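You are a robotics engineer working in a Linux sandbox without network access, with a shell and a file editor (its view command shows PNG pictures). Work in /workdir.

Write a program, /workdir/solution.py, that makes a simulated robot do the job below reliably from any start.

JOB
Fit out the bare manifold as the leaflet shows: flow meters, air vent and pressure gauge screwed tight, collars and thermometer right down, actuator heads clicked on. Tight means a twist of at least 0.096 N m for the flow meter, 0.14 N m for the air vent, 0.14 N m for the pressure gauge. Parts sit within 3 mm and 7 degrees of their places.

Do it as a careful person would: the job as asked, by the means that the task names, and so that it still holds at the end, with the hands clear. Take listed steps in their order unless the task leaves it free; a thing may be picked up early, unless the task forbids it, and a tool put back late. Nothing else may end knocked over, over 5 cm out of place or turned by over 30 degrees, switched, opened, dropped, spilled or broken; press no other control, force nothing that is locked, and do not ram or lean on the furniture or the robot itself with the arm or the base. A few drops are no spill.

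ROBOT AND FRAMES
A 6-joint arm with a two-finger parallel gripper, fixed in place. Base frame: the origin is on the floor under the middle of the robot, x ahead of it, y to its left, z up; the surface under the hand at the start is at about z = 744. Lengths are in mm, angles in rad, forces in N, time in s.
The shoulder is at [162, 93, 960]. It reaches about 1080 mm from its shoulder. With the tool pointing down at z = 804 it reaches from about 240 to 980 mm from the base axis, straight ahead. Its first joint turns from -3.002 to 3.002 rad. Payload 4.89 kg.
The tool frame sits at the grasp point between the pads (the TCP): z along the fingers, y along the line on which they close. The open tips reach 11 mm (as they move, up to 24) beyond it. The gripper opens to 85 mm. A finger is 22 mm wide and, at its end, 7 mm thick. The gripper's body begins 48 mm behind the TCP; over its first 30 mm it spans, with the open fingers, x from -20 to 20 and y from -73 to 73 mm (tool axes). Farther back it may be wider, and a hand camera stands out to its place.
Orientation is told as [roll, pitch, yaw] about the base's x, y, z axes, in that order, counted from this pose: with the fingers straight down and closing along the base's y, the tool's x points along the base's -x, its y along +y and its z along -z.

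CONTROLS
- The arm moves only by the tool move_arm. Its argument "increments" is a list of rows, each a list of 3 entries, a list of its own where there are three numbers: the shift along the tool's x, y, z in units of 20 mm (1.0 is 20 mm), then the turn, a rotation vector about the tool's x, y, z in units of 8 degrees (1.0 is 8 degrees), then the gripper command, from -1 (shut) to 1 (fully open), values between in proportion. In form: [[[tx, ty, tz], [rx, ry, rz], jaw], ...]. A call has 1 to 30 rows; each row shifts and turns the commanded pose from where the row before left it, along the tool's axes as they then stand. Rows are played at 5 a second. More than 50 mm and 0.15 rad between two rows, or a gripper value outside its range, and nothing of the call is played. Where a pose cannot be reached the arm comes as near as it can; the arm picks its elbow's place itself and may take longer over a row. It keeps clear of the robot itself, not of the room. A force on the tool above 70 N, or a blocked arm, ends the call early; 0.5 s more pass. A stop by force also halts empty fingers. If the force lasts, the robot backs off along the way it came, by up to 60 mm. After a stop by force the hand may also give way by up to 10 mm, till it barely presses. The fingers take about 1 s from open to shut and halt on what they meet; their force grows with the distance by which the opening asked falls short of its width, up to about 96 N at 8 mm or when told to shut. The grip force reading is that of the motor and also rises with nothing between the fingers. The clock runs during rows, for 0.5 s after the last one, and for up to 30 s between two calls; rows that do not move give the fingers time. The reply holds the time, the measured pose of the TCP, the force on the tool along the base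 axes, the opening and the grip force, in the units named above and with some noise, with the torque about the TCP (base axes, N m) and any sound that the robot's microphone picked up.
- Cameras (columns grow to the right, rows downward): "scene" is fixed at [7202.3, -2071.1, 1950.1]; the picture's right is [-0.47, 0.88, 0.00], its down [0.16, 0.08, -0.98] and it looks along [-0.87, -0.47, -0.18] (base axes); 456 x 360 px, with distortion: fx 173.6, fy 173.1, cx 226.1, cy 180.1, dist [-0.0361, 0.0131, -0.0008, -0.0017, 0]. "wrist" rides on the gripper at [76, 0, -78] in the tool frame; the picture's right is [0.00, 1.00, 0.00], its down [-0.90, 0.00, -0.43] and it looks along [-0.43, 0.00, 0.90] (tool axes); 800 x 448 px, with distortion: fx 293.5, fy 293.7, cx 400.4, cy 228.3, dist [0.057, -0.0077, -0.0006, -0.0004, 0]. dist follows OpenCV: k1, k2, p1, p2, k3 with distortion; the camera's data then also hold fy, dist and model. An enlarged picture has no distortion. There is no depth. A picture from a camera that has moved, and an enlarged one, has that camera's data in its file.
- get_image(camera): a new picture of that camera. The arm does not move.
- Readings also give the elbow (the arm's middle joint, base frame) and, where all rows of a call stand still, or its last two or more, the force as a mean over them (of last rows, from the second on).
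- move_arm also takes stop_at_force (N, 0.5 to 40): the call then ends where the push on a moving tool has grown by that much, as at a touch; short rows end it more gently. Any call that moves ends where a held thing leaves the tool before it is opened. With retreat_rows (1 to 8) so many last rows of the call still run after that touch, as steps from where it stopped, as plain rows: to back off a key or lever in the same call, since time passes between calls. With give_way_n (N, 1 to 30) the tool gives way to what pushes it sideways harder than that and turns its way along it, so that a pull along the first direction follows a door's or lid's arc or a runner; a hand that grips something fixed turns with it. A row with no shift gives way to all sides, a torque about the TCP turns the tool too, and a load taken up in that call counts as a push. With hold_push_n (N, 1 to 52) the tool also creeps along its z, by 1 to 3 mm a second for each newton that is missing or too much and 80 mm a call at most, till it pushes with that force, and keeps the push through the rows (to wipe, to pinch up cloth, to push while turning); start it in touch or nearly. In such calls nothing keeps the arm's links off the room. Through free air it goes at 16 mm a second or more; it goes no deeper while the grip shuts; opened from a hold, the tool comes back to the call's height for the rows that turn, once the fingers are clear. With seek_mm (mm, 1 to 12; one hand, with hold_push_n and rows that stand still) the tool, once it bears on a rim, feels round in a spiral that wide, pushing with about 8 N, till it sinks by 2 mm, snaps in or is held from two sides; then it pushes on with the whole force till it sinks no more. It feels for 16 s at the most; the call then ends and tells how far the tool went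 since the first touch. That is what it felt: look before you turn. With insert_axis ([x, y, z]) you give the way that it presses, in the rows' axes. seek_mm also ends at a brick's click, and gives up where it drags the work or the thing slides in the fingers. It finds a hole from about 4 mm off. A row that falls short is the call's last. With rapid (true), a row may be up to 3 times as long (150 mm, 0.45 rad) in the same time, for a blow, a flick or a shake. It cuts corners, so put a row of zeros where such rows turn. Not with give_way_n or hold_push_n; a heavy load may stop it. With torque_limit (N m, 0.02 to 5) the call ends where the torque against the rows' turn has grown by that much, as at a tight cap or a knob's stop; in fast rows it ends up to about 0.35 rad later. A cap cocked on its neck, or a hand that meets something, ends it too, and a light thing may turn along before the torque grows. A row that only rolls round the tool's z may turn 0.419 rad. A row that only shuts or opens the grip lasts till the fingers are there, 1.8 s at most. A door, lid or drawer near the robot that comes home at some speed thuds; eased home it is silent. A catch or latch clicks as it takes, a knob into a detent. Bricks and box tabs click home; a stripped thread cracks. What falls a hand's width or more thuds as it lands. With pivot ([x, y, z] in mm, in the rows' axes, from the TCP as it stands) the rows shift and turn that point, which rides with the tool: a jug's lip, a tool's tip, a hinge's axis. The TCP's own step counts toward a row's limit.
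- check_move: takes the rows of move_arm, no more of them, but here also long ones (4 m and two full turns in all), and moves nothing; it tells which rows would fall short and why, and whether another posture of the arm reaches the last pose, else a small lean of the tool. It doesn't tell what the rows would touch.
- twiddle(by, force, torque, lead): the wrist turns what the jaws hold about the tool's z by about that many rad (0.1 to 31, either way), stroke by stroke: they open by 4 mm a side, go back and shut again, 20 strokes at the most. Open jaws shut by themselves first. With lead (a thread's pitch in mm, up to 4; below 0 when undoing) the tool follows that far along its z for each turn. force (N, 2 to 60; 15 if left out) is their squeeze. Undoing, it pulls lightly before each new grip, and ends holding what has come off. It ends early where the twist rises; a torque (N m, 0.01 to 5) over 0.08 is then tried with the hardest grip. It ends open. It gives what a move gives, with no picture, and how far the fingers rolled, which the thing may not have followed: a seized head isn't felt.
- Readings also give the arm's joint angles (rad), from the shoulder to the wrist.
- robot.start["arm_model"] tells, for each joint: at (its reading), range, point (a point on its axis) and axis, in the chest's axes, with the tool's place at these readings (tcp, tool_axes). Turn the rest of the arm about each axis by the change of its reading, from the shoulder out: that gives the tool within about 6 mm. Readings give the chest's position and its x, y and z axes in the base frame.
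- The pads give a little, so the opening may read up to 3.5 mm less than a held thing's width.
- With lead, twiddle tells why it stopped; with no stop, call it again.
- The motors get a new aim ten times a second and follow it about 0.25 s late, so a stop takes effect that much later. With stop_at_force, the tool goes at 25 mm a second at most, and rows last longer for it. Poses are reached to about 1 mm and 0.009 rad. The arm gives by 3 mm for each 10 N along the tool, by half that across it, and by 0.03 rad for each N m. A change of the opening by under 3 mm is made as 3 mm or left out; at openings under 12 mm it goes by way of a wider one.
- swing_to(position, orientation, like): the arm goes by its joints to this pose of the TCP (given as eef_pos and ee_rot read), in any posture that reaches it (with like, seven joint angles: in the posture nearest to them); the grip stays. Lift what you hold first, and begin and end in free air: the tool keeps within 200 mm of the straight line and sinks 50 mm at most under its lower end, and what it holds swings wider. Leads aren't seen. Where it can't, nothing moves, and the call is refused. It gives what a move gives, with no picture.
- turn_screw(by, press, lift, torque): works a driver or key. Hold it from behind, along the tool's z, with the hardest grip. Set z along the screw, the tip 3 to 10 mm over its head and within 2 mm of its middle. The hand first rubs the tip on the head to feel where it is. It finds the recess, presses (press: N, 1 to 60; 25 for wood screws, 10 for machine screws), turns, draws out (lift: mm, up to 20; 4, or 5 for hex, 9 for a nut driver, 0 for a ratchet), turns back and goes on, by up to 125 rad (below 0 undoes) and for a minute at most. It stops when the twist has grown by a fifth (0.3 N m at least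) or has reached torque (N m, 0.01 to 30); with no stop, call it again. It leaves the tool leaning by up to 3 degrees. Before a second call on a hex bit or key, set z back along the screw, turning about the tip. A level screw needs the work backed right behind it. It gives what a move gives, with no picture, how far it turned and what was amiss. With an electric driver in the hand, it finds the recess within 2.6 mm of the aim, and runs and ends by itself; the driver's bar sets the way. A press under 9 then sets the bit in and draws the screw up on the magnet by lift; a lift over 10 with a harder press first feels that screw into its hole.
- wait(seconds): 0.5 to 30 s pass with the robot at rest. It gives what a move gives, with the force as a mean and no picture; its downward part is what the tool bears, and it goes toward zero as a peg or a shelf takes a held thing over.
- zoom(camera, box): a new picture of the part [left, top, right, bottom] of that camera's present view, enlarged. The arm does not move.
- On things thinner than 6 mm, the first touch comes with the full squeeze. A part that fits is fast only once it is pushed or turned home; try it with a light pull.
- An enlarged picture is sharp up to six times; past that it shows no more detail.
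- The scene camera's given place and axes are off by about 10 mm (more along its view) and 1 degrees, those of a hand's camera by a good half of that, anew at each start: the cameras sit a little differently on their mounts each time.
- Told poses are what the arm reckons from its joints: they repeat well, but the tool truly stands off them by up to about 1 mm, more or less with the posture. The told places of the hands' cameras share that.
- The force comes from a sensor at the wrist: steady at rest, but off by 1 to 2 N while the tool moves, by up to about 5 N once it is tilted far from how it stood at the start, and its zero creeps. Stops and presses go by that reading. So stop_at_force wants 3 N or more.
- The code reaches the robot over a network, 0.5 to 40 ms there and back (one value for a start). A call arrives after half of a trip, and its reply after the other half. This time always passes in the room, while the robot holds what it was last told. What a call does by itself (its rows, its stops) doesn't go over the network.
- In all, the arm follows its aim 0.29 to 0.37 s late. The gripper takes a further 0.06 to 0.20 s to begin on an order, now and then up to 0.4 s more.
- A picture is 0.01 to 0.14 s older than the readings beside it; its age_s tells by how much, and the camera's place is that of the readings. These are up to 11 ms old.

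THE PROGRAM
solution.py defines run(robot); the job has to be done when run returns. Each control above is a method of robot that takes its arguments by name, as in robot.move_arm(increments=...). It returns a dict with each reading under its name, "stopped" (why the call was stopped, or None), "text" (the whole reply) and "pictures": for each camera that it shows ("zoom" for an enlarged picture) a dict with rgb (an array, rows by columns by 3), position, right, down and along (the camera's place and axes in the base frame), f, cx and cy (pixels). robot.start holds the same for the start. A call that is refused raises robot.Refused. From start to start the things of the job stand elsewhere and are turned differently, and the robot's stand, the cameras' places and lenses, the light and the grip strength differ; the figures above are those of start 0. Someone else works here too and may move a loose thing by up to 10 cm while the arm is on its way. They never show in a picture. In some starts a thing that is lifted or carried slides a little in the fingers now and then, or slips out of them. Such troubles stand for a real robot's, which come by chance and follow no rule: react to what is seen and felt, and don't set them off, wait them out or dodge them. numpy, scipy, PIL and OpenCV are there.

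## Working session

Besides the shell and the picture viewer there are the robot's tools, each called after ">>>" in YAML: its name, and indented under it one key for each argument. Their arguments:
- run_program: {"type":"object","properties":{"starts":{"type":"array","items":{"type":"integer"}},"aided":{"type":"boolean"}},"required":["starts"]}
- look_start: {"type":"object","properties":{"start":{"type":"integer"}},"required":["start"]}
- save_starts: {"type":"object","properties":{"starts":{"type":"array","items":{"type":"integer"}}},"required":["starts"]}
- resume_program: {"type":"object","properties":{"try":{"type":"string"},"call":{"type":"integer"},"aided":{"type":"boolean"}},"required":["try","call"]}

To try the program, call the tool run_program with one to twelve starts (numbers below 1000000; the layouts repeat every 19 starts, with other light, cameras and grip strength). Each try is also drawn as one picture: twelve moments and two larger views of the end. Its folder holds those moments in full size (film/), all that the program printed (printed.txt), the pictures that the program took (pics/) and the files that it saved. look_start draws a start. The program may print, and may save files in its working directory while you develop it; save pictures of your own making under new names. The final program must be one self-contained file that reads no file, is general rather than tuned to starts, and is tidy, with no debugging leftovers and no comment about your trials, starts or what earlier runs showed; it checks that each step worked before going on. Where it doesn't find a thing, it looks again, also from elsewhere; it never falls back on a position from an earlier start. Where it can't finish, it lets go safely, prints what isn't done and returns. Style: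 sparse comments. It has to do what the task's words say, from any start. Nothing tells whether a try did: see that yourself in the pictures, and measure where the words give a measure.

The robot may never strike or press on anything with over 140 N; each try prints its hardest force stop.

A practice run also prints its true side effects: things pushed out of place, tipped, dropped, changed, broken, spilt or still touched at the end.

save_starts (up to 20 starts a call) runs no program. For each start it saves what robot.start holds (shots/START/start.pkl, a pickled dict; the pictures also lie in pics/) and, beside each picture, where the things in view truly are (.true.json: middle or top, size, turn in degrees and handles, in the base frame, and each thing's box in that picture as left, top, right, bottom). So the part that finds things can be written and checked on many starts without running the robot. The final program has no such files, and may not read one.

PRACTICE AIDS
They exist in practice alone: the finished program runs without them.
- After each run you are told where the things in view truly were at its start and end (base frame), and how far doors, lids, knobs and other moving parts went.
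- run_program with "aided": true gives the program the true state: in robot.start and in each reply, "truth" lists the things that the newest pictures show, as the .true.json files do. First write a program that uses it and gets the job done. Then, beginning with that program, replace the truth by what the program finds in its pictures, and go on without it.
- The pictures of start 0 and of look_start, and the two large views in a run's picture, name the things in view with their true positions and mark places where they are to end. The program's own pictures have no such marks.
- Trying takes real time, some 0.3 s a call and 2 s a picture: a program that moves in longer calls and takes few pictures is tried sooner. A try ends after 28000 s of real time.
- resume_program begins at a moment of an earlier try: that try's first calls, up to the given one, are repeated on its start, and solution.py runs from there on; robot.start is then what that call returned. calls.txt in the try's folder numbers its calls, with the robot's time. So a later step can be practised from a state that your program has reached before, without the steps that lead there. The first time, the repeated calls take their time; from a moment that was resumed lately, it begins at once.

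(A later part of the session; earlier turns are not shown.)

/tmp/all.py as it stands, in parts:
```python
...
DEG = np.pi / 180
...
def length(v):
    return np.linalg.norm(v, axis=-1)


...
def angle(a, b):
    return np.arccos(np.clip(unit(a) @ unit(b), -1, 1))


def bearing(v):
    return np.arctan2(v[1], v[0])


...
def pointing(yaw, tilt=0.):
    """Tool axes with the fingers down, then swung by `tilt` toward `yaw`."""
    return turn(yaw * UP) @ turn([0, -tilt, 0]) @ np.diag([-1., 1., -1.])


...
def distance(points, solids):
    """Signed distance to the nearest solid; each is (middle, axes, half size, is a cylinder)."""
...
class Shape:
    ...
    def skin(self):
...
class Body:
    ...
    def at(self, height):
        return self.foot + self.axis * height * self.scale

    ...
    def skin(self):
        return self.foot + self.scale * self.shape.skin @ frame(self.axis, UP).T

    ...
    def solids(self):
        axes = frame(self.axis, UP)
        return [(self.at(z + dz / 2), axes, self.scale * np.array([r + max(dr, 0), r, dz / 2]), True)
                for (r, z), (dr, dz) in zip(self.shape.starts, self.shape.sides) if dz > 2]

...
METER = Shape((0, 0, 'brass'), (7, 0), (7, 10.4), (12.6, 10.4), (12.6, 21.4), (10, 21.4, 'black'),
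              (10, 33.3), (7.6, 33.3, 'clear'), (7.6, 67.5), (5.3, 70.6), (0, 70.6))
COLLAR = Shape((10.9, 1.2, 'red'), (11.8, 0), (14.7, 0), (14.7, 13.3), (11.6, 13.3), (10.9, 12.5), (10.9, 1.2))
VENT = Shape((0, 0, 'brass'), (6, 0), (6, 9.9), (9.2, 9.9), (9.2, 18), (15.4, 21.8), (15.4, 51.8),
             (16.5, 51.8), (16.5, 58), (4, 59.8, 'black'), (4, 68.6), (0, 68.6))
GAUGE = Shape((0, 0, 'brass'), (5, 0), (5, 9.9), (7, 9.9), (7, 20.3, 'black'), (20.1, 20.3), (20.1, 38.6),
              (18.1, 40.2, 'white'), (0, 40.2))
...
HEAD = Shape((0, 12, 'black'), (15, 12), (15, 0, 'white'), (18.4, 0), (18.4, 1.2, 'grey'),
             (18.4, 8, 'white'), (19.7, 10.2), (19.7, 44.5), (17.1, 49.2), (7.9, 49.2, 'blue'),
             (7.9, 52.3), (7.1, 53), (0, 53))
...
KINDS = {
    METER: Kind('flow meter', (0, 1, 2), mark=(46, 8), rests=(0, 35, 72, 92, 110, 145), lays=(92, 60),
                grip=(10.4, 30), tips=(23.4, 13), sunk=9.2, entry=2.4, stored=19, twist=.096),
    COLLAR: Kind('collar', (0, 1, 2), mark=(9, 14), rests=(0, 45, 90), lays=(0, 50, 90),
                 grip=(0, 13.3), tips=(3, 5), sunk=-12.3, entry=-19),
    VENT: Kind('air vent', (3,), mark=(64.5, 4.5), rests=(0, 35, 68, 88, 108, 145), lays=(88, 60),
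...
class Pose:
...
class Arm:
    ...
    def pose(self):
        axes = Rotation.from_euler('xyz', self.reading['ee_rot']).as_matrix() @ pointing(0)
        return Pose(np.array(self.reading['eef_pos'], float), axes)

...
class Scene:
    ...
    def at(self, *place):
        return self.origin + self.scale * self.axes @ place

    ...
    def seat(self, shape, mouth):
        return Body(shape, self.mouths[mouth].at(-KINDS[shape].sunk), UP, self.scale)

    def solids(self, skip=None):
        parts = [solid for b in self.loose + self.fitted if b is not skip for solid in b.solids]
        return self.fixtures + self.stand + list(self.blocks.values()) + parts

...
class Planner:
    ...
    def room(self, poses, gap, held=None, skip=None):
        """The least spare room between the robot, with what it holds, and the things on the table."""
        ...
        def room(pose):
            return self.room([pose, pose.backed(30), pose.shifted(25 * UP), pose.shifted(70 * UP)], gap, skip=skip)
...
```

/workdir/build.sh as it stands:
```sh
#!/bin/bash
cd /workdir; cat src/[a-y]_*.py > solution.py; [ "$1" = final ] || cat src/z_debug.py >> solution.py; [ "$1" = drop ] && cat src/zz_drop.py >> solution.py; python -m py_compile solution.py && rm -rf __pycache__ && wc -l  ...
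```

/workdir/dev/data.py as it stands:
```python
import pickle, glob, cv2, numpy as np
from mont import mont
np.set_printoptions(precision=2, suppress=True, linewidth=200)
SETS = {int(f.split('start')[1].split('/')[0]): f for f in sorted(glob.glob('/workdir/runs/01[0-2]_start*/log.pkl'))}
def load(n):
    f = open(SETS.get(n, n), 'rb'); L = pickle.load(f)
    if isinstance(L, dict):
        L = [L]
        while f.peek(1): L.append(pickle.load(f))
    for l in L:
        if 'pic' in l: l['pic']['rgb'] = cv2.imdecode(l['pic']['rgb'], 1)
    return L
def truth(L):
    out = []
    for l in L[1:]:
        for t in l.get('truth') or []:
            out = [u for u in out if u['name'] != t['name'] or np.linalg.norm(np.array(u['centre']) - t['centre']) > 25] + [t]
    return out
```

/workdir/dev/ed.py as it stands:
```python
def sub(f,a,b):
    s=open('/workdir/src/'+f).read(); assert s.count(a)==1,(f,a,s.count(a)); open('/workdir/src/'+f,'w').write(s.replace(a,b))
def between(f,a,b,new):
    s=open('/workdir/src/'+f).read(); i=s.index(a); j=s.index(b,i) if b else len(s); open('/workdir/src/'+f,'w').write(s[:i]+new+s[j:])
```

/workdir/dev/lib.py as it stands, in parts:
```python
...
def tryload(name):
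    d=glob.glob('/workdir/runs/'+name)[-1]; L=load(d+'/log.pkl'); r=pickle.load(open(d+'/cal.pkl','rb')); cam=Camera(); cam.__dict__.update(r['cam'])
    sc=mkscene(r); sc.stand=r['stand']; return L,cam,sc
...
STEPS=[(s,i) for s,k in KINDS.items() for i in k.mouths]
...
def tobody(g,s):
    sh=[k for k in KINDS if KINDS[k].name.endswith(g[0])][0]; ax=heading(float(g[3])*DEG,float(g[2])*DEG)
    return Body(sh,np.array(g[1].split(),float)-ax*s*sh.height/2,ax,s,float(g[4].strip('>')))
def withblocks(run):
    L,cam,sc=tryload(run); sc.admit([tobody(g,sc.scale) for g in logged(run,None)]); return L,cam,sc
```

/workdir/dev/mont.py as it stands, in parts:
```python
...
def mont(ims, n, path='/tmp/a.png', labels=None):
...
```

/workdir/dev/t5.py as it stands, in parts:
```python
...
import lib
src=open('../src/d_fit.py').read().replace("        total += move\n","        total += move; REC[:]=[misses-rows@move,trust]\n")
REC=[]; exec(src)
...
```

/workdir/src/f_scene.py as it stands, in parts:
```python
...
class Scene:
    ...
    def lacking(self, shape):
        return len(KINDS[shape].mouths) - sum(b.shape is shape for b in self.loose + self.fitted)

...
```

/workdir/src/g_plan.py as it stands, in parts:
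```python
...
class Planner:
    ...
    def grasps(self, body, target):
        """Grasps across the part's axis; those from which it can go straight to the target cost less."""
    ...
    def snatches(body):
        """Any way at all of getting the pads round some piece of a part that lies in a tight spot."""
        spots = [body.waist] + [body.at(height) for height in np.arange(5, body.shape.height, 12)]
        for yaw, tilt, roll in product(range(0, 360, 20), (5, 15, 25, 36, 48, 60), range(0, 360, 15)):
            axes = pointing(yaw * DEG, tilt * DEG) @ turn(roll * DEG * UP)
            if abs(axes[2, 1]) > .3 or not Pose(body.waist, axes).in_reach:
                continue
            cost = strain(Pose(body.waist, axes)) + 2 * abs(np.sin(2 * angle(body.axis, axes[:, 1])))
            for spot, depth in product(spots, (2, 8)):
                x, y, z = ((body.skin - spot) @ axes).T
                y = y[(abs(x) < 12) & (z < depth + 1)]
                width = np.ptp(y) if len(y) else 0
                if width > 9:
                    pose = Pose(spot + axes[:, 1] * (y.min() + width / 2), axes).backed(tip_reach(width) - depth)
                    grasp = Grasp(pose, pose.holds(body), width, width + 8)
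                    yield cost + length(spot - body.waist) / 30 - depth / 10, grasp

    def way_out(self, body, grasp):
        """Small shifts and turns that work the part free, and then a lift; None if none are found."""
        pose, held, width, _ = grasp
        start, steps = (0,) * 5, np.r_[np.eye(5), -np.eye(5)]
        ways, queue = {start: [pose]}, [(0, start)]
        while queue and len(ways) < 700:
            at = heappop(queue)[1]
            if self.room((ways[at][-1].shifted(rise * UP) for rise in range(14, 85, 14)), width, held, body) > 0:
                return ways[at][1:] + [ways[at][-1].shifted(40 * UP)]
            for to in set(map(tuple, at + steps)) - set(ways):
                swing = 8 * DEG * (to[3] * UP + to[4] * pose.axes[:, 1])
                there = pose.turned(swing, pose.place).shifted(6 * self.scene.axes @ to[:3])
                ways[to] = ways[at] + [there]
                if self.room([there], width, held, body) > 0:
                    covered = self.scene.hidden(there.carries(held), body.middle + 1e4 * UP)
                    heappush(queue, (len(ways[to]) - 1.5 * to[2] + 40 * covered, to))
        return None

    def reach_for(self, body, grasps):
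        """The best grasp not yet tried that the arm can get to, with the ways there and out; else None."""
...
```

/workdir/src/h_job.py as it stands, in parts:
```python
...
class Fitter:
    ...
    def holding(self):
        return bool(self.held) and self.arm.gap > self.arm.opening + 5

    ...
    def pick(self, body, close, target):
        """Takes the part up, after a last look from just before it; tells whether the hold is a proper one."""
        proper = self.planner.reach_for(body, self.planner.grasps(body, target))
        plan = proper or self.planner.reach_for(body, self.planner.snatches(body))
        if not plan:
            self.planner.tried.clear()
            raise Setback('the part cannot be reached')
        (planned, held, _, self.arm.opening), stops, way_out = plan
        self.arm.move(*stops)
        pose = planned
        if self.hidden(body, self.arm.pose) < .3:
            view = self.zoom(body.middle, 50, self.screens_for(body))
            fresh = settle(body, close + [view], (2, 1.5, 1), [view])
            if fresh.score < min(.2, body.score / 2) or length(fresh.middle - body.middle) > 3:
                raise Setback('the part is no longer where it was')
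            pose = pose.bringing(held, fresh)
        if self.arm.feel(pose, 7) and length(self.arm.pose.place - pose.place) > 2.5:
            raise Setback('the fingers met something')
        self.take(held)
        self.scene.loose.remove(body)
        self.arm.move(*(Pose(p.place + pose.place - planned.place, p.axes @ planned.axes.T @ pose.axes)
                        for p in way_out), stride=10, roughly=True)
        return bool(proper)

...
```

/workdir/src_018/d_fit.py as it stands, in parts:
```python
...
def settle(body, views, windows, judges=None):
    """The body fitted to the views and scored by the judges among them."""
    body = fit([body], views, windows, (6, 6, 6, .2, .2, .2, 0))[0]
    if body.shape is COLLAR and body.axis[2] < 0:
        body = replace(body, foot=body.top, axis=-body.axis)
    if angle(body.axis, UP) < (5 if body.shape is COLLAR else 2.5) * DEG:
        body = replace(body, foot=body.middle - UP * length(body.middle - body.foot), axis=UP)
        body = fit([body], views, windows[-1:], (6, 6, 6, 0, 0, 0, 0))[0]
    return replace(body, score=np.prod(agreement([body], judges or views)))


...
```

```bash
cd /workdir; F='pic|short|^ *[0-9]+ +[0-9.]+ +<[a-z]'; for a in "38 198 212" "38 490 503" "40 630 640" "40 768 780" "54 878 890" "43 623 650" "43 680 687" "43 986 994"; do set -- $a; echo "== $a"; ./lg 024_start$1 $2 $3 "$F" | grep -E "inspect|!!|stop_a|mv 1 |SIR|reach" | cut -c1-175; done
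```

```text
== 38 198 212
 201 292.5 < inspect [<meter [550.8 -378. 771.9] lean 95 az 35 s0.49 err [-0.2 -1. -0.1] tilt 95> [V37 V38]]
 204 308.7 mv 15 stop_a=7 [529.4, -373.8, 790.0] q6 -0.21 F [-1.7 2.5 1.4] Tz -0.24 gap 60.0 0
 205 312.4 mv 1 [529.9, -373.6, 790.0] q6 -0.21 F [-1.5 2.8 2. ] Tz -0.3 gap 36.1 49
 206 319.3 !! lay_down no free spot to put the part down
 210 322.9 mv 17 [712.0, -147.9, 802.6] q6 -0.46 F [-2.5 0. 0. ] Tz 0.01 gap 0.0 39 SIR 17: the held thing left the tool
 210 327.0 !! lay_down SIR 17: the held thing left the tool; the commanded pose is now the measured one
 211 327.0 mv 1 [712.0, -147.8, 802.6] q6 -0.46 F [-2.3 -0.2 0.1] Tz 0.02 gap 8.0 0
== 38 490 503
 495 733.5 < inspect [<collar [648. -105.2 751.8] lean 0 az -4 s0.46 err [-0. -0.2 0.8] tilt 0> [V72 V73]]
 500 740.0 mv 15 stop_a=7 [648.5, -105.4, 771.4] q6 -0.51 F [0.8 -0.9 -2.6] Tz -0.01 gap 45.6 0
 501 743.7 mv 1 [648.5, -105.3, 771.4] q6 -0.51 F [0.9 -0.9 -2.4] Tz -0.02 gap 0.0 39
 502 745.2 mv 1 [648.5, -105.3, 771.4] q6 -0.51 F [0.6 -0.9 -2.6] Tz -0.01 gap 8.0 0
== 40 630 640
 633 953.3 < inspect [<gauge [467.5 -600.7 755.1] lean 91 az 74 s0.52 err [-0.5 0.3 1.1] tilt 91> [V87 V88]]
 638 962.4 mv 15 stop_a=7 [464.7, -586.5, 776.5] q6 0.73 F [-0.9 -0.4 -0.2] Tz -0.05 gap 49.2 0 SIR 14: FORCE
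 639 965.8 mv 1 [464.7, -586.6, 776.7] q6 0.73 F [-0.8 -1.1 -0.9] Tz -0.06 gap 49.2 0
== 40 768 780
 770 1175.1 < inspect [<thermometer [432.1 -512.7 769. ] lean 179 az 111 s0.42 err [167.1 66.3 16. ] tilt 0> [V106 V107]]
 773 1184.0 mv 15 stop_a=7 [431.4, -513.5, 785.4] q6 1.52 F [0.2 -0.3 0.7] Tz 0.02 gap 42.4 0
 774 1187.6 mv 1 [431.4, -514.8, 790.2] q6 1.52 F [0.3 -0.5 1.2] Tz 0.0 gap 6.8 64 SIR 1: the held thing left the tool
 778 1197.9 mv 1 [789.5, -181.6, 819.3] q6 -0.08 F [0.5 -0.1 0.3] Tz 0.0 gap 6.8 64
== 54 878 890
 884 1299.5 < inspect [<gauge [502.3 -314.4 775.5] lean 91 az 42 s0.30 err [238.3 197.6 -5.5] tilt 0> [V153 V154]]
 887 1306.2 mv 15 stop_a=7 [503.4, -312.7, 790.8] q6 -0.04 F [0.6 -0.5 -3.6] Tz 0.0 gap 48.5 0
 888 1309.8 mv 1 [503.3, -312.7, 790.8] q6 -0.04 F [0.5 -0.5 -3.7] Tz 0.0 gap 0.0 30
 889 1311.3 mv 1 [503.3, -312.7, 790.8] q6 -0.04 F [0.5 -0.4 -3.6] Tz 0.0 gap 7.9 0
== 43 623 650
 626 873.1 < inspect [<collar [848.6 -253.9 758.3] lean 90 az -94 s0.74 err [0.6 0.1 1.3] tilt 90> [V112 V113]]
 631 881.4 mv 30 stop_a=7 [847.9, -282.6, 817.7] q6 0.76 F [0.6 -0.4 -0.8] Tz 0.02 gap 45.9 0 SIR 5: FORCE
 632 883.2 mv 1 [847.9, -282.7, 818.1] q6 0.76 F [0.1 0.4 -0.8] Tz -0.07 gap 45.9 0
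 642 893.7 < inspect [<collar [848.6 -254. 758.2] lean 90 az -94 s0.74 err [0.6 0. 1.2] tilt 90> [V115 V116]]
 648 902.6 mv 9 stop_a=7 [834.7, -278.0, 828.4] q6 -1.27 F [0.3 0.2 -1.3] Tz -0.02 gap 45.9 0
 649 905.0 mv 1 [834.8, -278.0, 828.5] q6 -1.27 F [0.2 0.1 -1.3] Tz -0.02 gap 0.0 44
 650 906.7 mv 1 [834.8, -278.0, 828.5] q6 -1.27 F [0.4 0.2 -1.2] Tz -0.03 gap 8.2 0
== 43 680 687
 681 940.0 < inspect [<collar [848.5 -253.9 758.5] lean 90 az -94 s0.74 err [0.5 0.1 1.5] tilt 90> [V123 V124]]
 686 948.7 mv 30 stop_a=7 [844.9, -267.6, 812.2] q6 0.55 F [1.1 1.4 -0.2] Tz -0.09 gap 45.9 0 SIR 9: FORCE
 687 951.2 mv 1 [844.9, -267.6, 812.3] q6 0.55 F [0.7 0.8 -0.8] Tz -0.06 gap 45.9 0
== 43 986 994
 986 1369.5 < inspect [<head [280.8 -539.2 762.1] lean 90 az 19 s0.66 err [0.8 -0.2 0.1] tilt 90> [V171 V172]]
 991 1375.5 mv 15 stop_a=7 [286.9, -537.0, 767.4] q6 -1.33 F [-1.2 0.2 2.3] Tz 0.14 gap 56.4 0
 992 1379.2 mv 1 [286.9, -536.8, 767.3] q6 -1.32 F [-1.3 0.5 2.7] Tz 0.14 gap 40.5 55
 993 1380.6 mv 6 [286.6, -536.5, 807.4] q6 -1.32 F [-1.2 -0.1 2.3] Tz 0.08 gap 5.4 1 SIR 6: the held thing left the tool
```

```bash
cd /workdir; F='short|^ *[0-9]+ +[0-9.]+ +<[a-z]'; ./lg 024_start43 626 648 "$F" | cut -c1-150 | head -40; ./lg 024_start38 495 535 'short|mv' | grep -E "pic|collar" | cut -c1-120 | uniq | head -14; grep -A3 "631" runs/024_start43/calls.txt | head -3;  ./lg 024_start43 688 740 "$F" | grep -E "stop_a" | cut -c1-150
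```

```text
 626 873.1 pic 113
 626 873.1 < inspect [<collar [848.6 -253.9 758.3] lean 90 az -94 s0.74 err [0.6 0.1 1.3] tilt 90> [V112 V113]]
 626 873.1 > pick 
 628 873.1 mv 17 [846.5, -286.2, 821.0] q6 0.93 F [0.2 0.1 -1.2] Tz -0.01 gap 45.9 0
 630 881.4 pic 114
 631 881.4 mv 30 stop_a=7 [847.9, -282.6, 817.7] q6 0.76 F [0.6 -0.4 -0.8] Tz 0.02 gap 45.9 0 SIR 5: FORCE
 631 883.2 !! pick the fingers met something
 631 883.2 > recover 
 632 883.2 mv 1 [847.9, -282.7, 818.1] q6 0.76 F [0.1 0.4 -0.8] Tz -0.07 gap 45.9 0
 634 884.0 mv 8 [832.4, -311.5, 873.7] q6 0.72 F [0.2 0.5 -2.3] Tz -0.04 gap 45.9 0
 636 886.3 mv 9 [848.4, -252.3, 917.4] q6 0.47 F [0.5 -0.8 -0.2] Tz 0.0 gap 45.9 0
 638 889.8 pic 115
 640 889.8 mv 11 [883.9, -241.1, 912.5] q6 -0.74 F [0.1 -0.6 -0.3] Tz 0.0 gap 45.9 0
 642 893.7 pic 116
 642 893.7 < inspect [<collar [848.6 -254. 758.2] lean 90 az -94 s0.74 err [0.6 0. 1.2] tilt 90> [V115 V116]]
 642 893.7 > pick 
 644 893.7 mv 12 [846.4, -286.8, 821.1] q6 -2.21 F [0.4 -0.1 -1.3] Tz 0.01 gap 45.9 0
 646 901.1 pic 117
 648 902.6 mv 9 stop_a=7 [834.7, -278.0, 828.4] q6 -1.27 F [0.3 0.2 -1.3] Tz -0.02 gap 45.9 0
 495 733.5 pic 73
 495 733.5 < inspect [<collar [648. -105.2 751.8] lean 0 az -4 s0.46 err [-0. -0.2 0.8] tilt 0> [V72 V73]]
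 495 733.5 > pick 
 499 740.0 pic 74
 501 745.2 !! pick the part has left the fingers
 504 748.8 > search [collar [648.5 -105.3 771.4]]
 509 754.8 pic 75
 513 758.8 pic 76
 517 762.8 pic 77
 521 766.5 pic 78
 525 769.0 pic 79
 525 769.0 <collar [654.7 -52.5 752.7] lean 0 az 44 s0.70 err [-0.3 -0.5 1.7] tilt 0>
 529 772.6 pic 80
 533 776.5 pic 81
427 631.2 s wait
428 631.3 s get_image
429 631.3 s check_move
 702 970.0 mv 15 stop_a=7 [848.8, -245.7, 767.7] q6 1.30 F [0.2 -0.3 0.8] Tz 0.04 gap 45.9 0
 709 984.0 mv 15 stop_a=5 [653.7, -457.4, 898.1] q6 0.66 F [-0.5 -0.1 0.6] Tz 0.02 gap 30.9 56
 710 987.8 mv 11 stop_a=5 [654.0, -457.6, 882.5] q6 0.66 F [-0.5 0.2 4.2] Tz 0.08 gap 30.9 54
 732 1013.3 mv 15 stop_a=7 [567.6, -675.2, 820.8] q6 0.05 F [-0.8 -0.3 -3.4] Tz 0.0 gap 50.3 0
```

```bash
cd /workdir/dev && cat > t18.py <<'EOF'
from lib import *
ims=[];lab=[]
for run,items in {'38':[72,73,74],'40':[106,107,108],'54':[153,154],'44':[]}.items():
    L,cam,sc=tryload('024_start'+run)
    if run=='44': items=[i for i,l in enumerate(L) if 632<l['call']<640]
    if run=='54': items+=[i for i,l in enumerate(L) if 703<l['call']<711]
    for i in items:
        ims.append(cv2.resize(L[i]['pic']['rgb'],(480,270))[::-1,::-1]); lab.append('%s:%d'%(run,i))
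mont(ims,3,labels=lab)
EOF
python t18.py; ../lg 2>/dev/null; cd ..; ./lg 024_start44 632 640 'mv|pic' | cut -c1-140;  ./lg 024_start54 703 711 'mv|pic' | cut -c1-140
```

```text
 639 947.9 < inspect [<thermometer [539.9 -209.6 778.7] lean 60 az 154 s0.65 err [-1.1 0.4 -0.3] tilt 60> [V84 V85]]
 639 947.9 > recover 
 710 925.4 < inspect [<vent [319.6 -522.2 758.1] lean 88 az -49 s0.49 err [-1.4 -0.2 -0.9] tilt 88> [V121 V122]]
 710 925.4 > recover 
```

View /tmp/a.png

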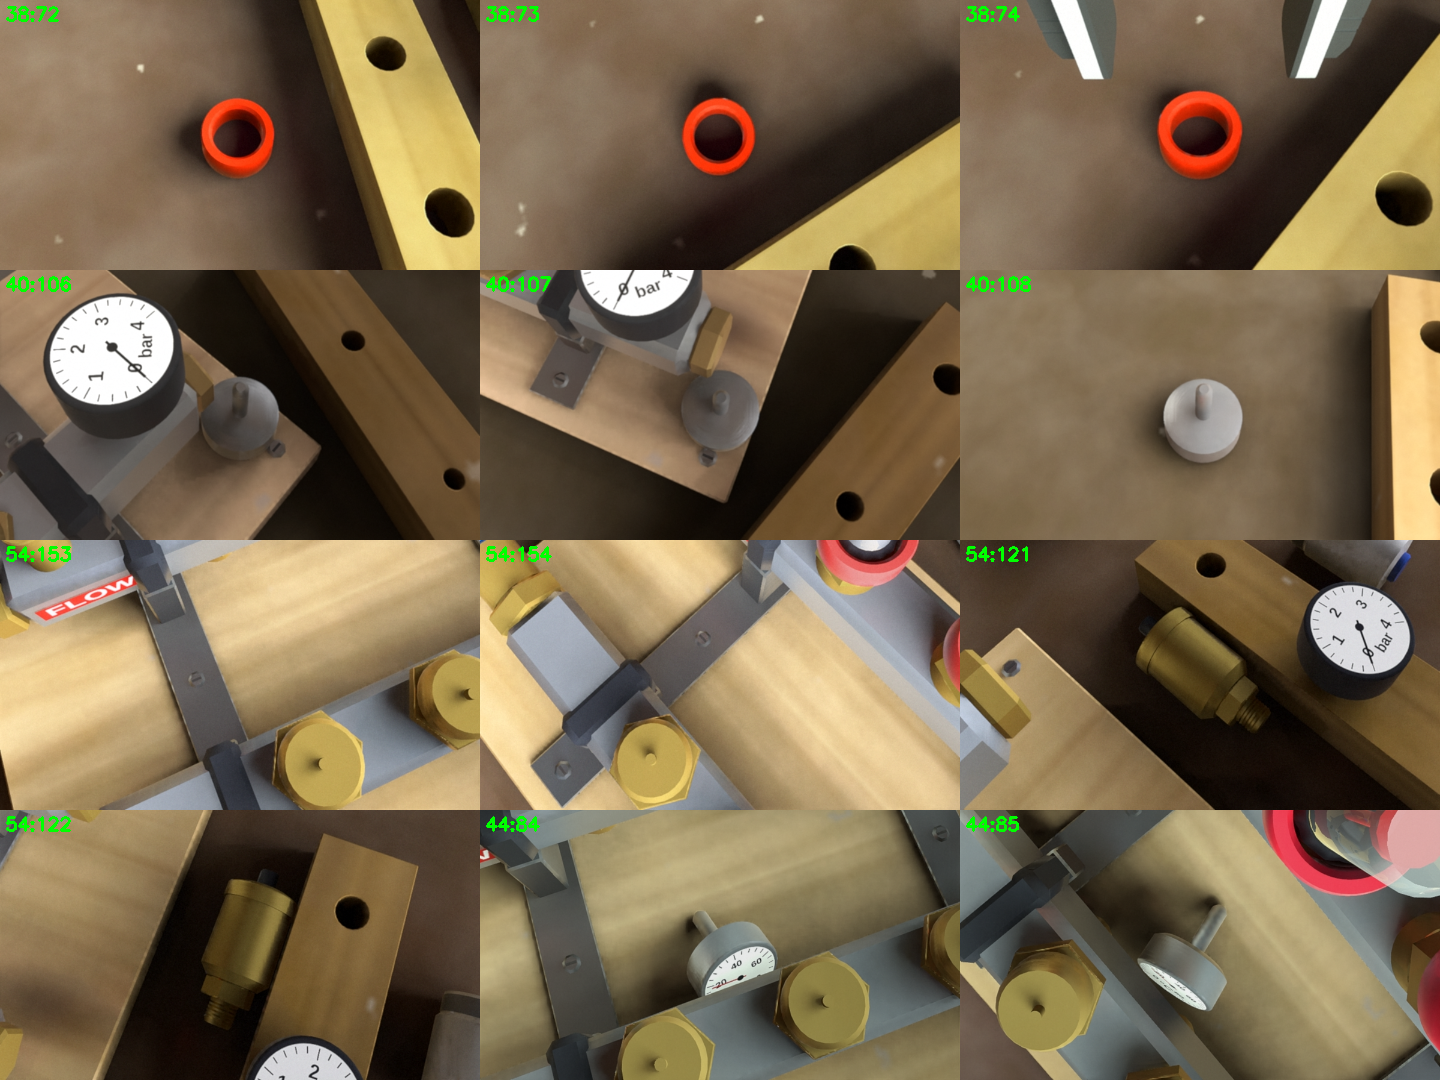

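```bash
cd /workdir/dev && cat > e.py <<'EOF'
from ed import *
sub('g_plan.py', 'range(14, 85, 14)', 'range(30, 91, 15)')
sub('d_fit.py', 'body.shape is COLLAR and body.axis[2] < 0:', 'body.shape is COLLAR and body.axis[2] < -.3:')
sub('h_job.py', '''            if fresh.score < min(.2, body.score / 2) or length(fresh.middle - body.middle) > 3:
''', '''            moved = length(fresh.middle - body.middle) > 3 or angle(fresh.axis, body.axis) > 10 * DEG
            if moved or fresh.score < min(.2, body.score / 2):
''')
sub('g_plan.py', 'if width > 9:', 'if width > 5.5:')
sub('h_job.py', 'self.arm.gap > self.arm.opening + 5', 'self.arm.gap > self.arm.opening + 3')
EOF
python e.py; cat > t21.py <<'EOF'
from lib import *
import time
class A:
    opening=85
    def can_follow(s,*a): return True
for run,n,g,extra in (('44',8,('thermometer','539.9 -209.6 778.7','60','154','.5'),[]),('54',6,('vent','319.6 -522.2 758.1','88','-49','.5'),[GAUGE,HEAD]),('56',8,('thermometer','267.1 -551.7 770.2','0','0','.5'),[HEAD])):
    L,cam,sc=withblocks('024_start'+run); b=tobody(g,sc.scale)
    sc.loose=[x for x in sc.loose if x.shape in extra]+[b]; sc.fitted=[sc.seat(*s) for s in STEPS[:n]]
    arm=A(); p=sc.at(0,-100,300); arm.aim=Pose(p,pointing(bearing(p))); P=Planner(arm,sc); t=time.time()
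    tg=sc.seat(*STEPS[n]); r=P.reach_for(b,P.grasps(b,tg)); k='G'
    if not r: r=P.reach_for(b,P.snatches(b)); k='S' if r else 'NONE'
    print(run,g[0],(b.middle-sc.origin)@sc.axes/sc.scale,b.axis@sc.axes,k,r and 'tilt %.0f width %.0f'%(r[0].pose.tilt/DEG,r[0].width),len(P.tried),'%.0fs'%(time.time()-t),r and len(r[2]),'clear',distance(b.skin,sc.solids(b)).min().round(1),flush=True)
EOF
python t21.py; grep -c short ../runs/024_start44/log.txt
```

```text
44 thermometer [-23.72 -61.77  29.2 ] [ 0.2  -0.84  0.5 ] NONE None 0 13s None clear -0.1
54 vent [211.92 -25.1   15.58] [0.02 1.   0.03] NONE None 0 14s None clear -14.9
56 thermometer [ 274.82 -126.39   25.01] [0. 0. 1.] G tilt 0 width 33 1 1s 1 clear -21.0
12
```

```bash
cd /workdir/dev && cat > e.py <<'EOF'
from ed import *
between('f_scene.py', '        """Takes the best guesses', '    def block(self', '''        """Takes the best guesses that leave each other room."""
        for body in sorted(guesses, key=lambda b: -b.score):
            others = self.fixtures + [s for b in self.loose + self.fitted for s in b.solids]
            core = (body.skin + body.middle) / 2
            if body.score > .2 and self.lacking(body.shape) and distance(core, others).min() > 2:
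                self.loose.append(body)
        self.place_blocks()

    def place_blocks(self):
        """The blocks lie under the parts that stand in them, and clear of those that lie beside them."""
        stored = {shape: [b.foot for b in self.loose if b.shape is shape and b.axis[2] > .98
                          and abs(b.foot[2] - self.table - KINDS[shape].stored * self.scale) < 4]
                  for shape in (METER, GAUGE, VENT)}
        if len(stored[METER]) == 3:
            a, b = max(combinations(stored[METER], 2), key=lambda pair: length(pair[0] - pair[1]))
            self.blocks.setdefault(METER, self.block((a + b) / 2, b))
        if stored[GAUGE] and stored[VENT]:
            self.blocks.setdefault(GAUGE, self.block(stored[GAUGE][0], stored[VENT][0]))
        for block, body in product(self.blocks.values(), self.loose):
            middle, across = block[0], block[1][:, 1]
            if body.score > .4 and body.axis[2] < .9 and body.skin[:, 2].min() < self.table + 4:
                middle += across * np.sign((body.middle - middle) @ across) * min(distance(body.skin, [block]).min(), 0)

''')
EOF
python e.py; sed -i 's/    arm=A(); p=sc.at/    sc.place_blocks(); arm=A(); p=sc.at/' t20.py t21.py; python t20.py > /tmp/o1 & python t21.py; wait; cut -c1-110 /tmp/o1; cd ..; ./build.sh
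```

```text
44 thermometer [-23.72 -61.77  29.2 ] [ 0.2  -0.84  0.5 ] NONE None 0 14s None clear -0.1
54 vent [211.92 -25.1   15.58] [0.02 1.   0.03] S tilt 15 width 67 1 5s 4 clear -0.8
56 thermometer [ 274.82 -126.39   25.01] [0. 0. 1.] G tilt 0 width 33 1 1s 1 clear -21.0
56 meter [-10.29 -40.7   27.19] G tilt 5 width 25 [-14.76   0.    17.3 ] [-1. -0. -0.] 2s 11 clear -2.1
40 meter [-161.12  -94.79   27.44] G tilt 45 width 26 [ 5.83  0.   28.58] [0.71 0.   0.71] 4s 7 clear -0.3
47 meter [-195.48  -12.6    11.24] S tilt 5 width 69 [0.35 0.06 9.38] [0.02 1.   0.06] 2s 1 clear 0.0
47 vent [59.57 76.59 16.07] NONE None None None 16s None clear -3.8
47 head [204.11  -8.42  20.49] S tilt 5 width 52 [-0.01  0.18 12.5 ] [ 0.02  1.   -0.03] 3s 1 clear -2.4
54 gauge [195.56 -23.2   15.82] S tilt 5 width 39 [-0.81  6.77 20.49] [ 0.09 -0.75 -0.66] 5s 1 clear -0.0
44 gauge [198.61 -71.81  27.63] G tilt 30 width 43 [ 3.    0.   14.49] [-0.94 -0.    0.34] 1s 1 clear 0.0
1737 solution.py
```

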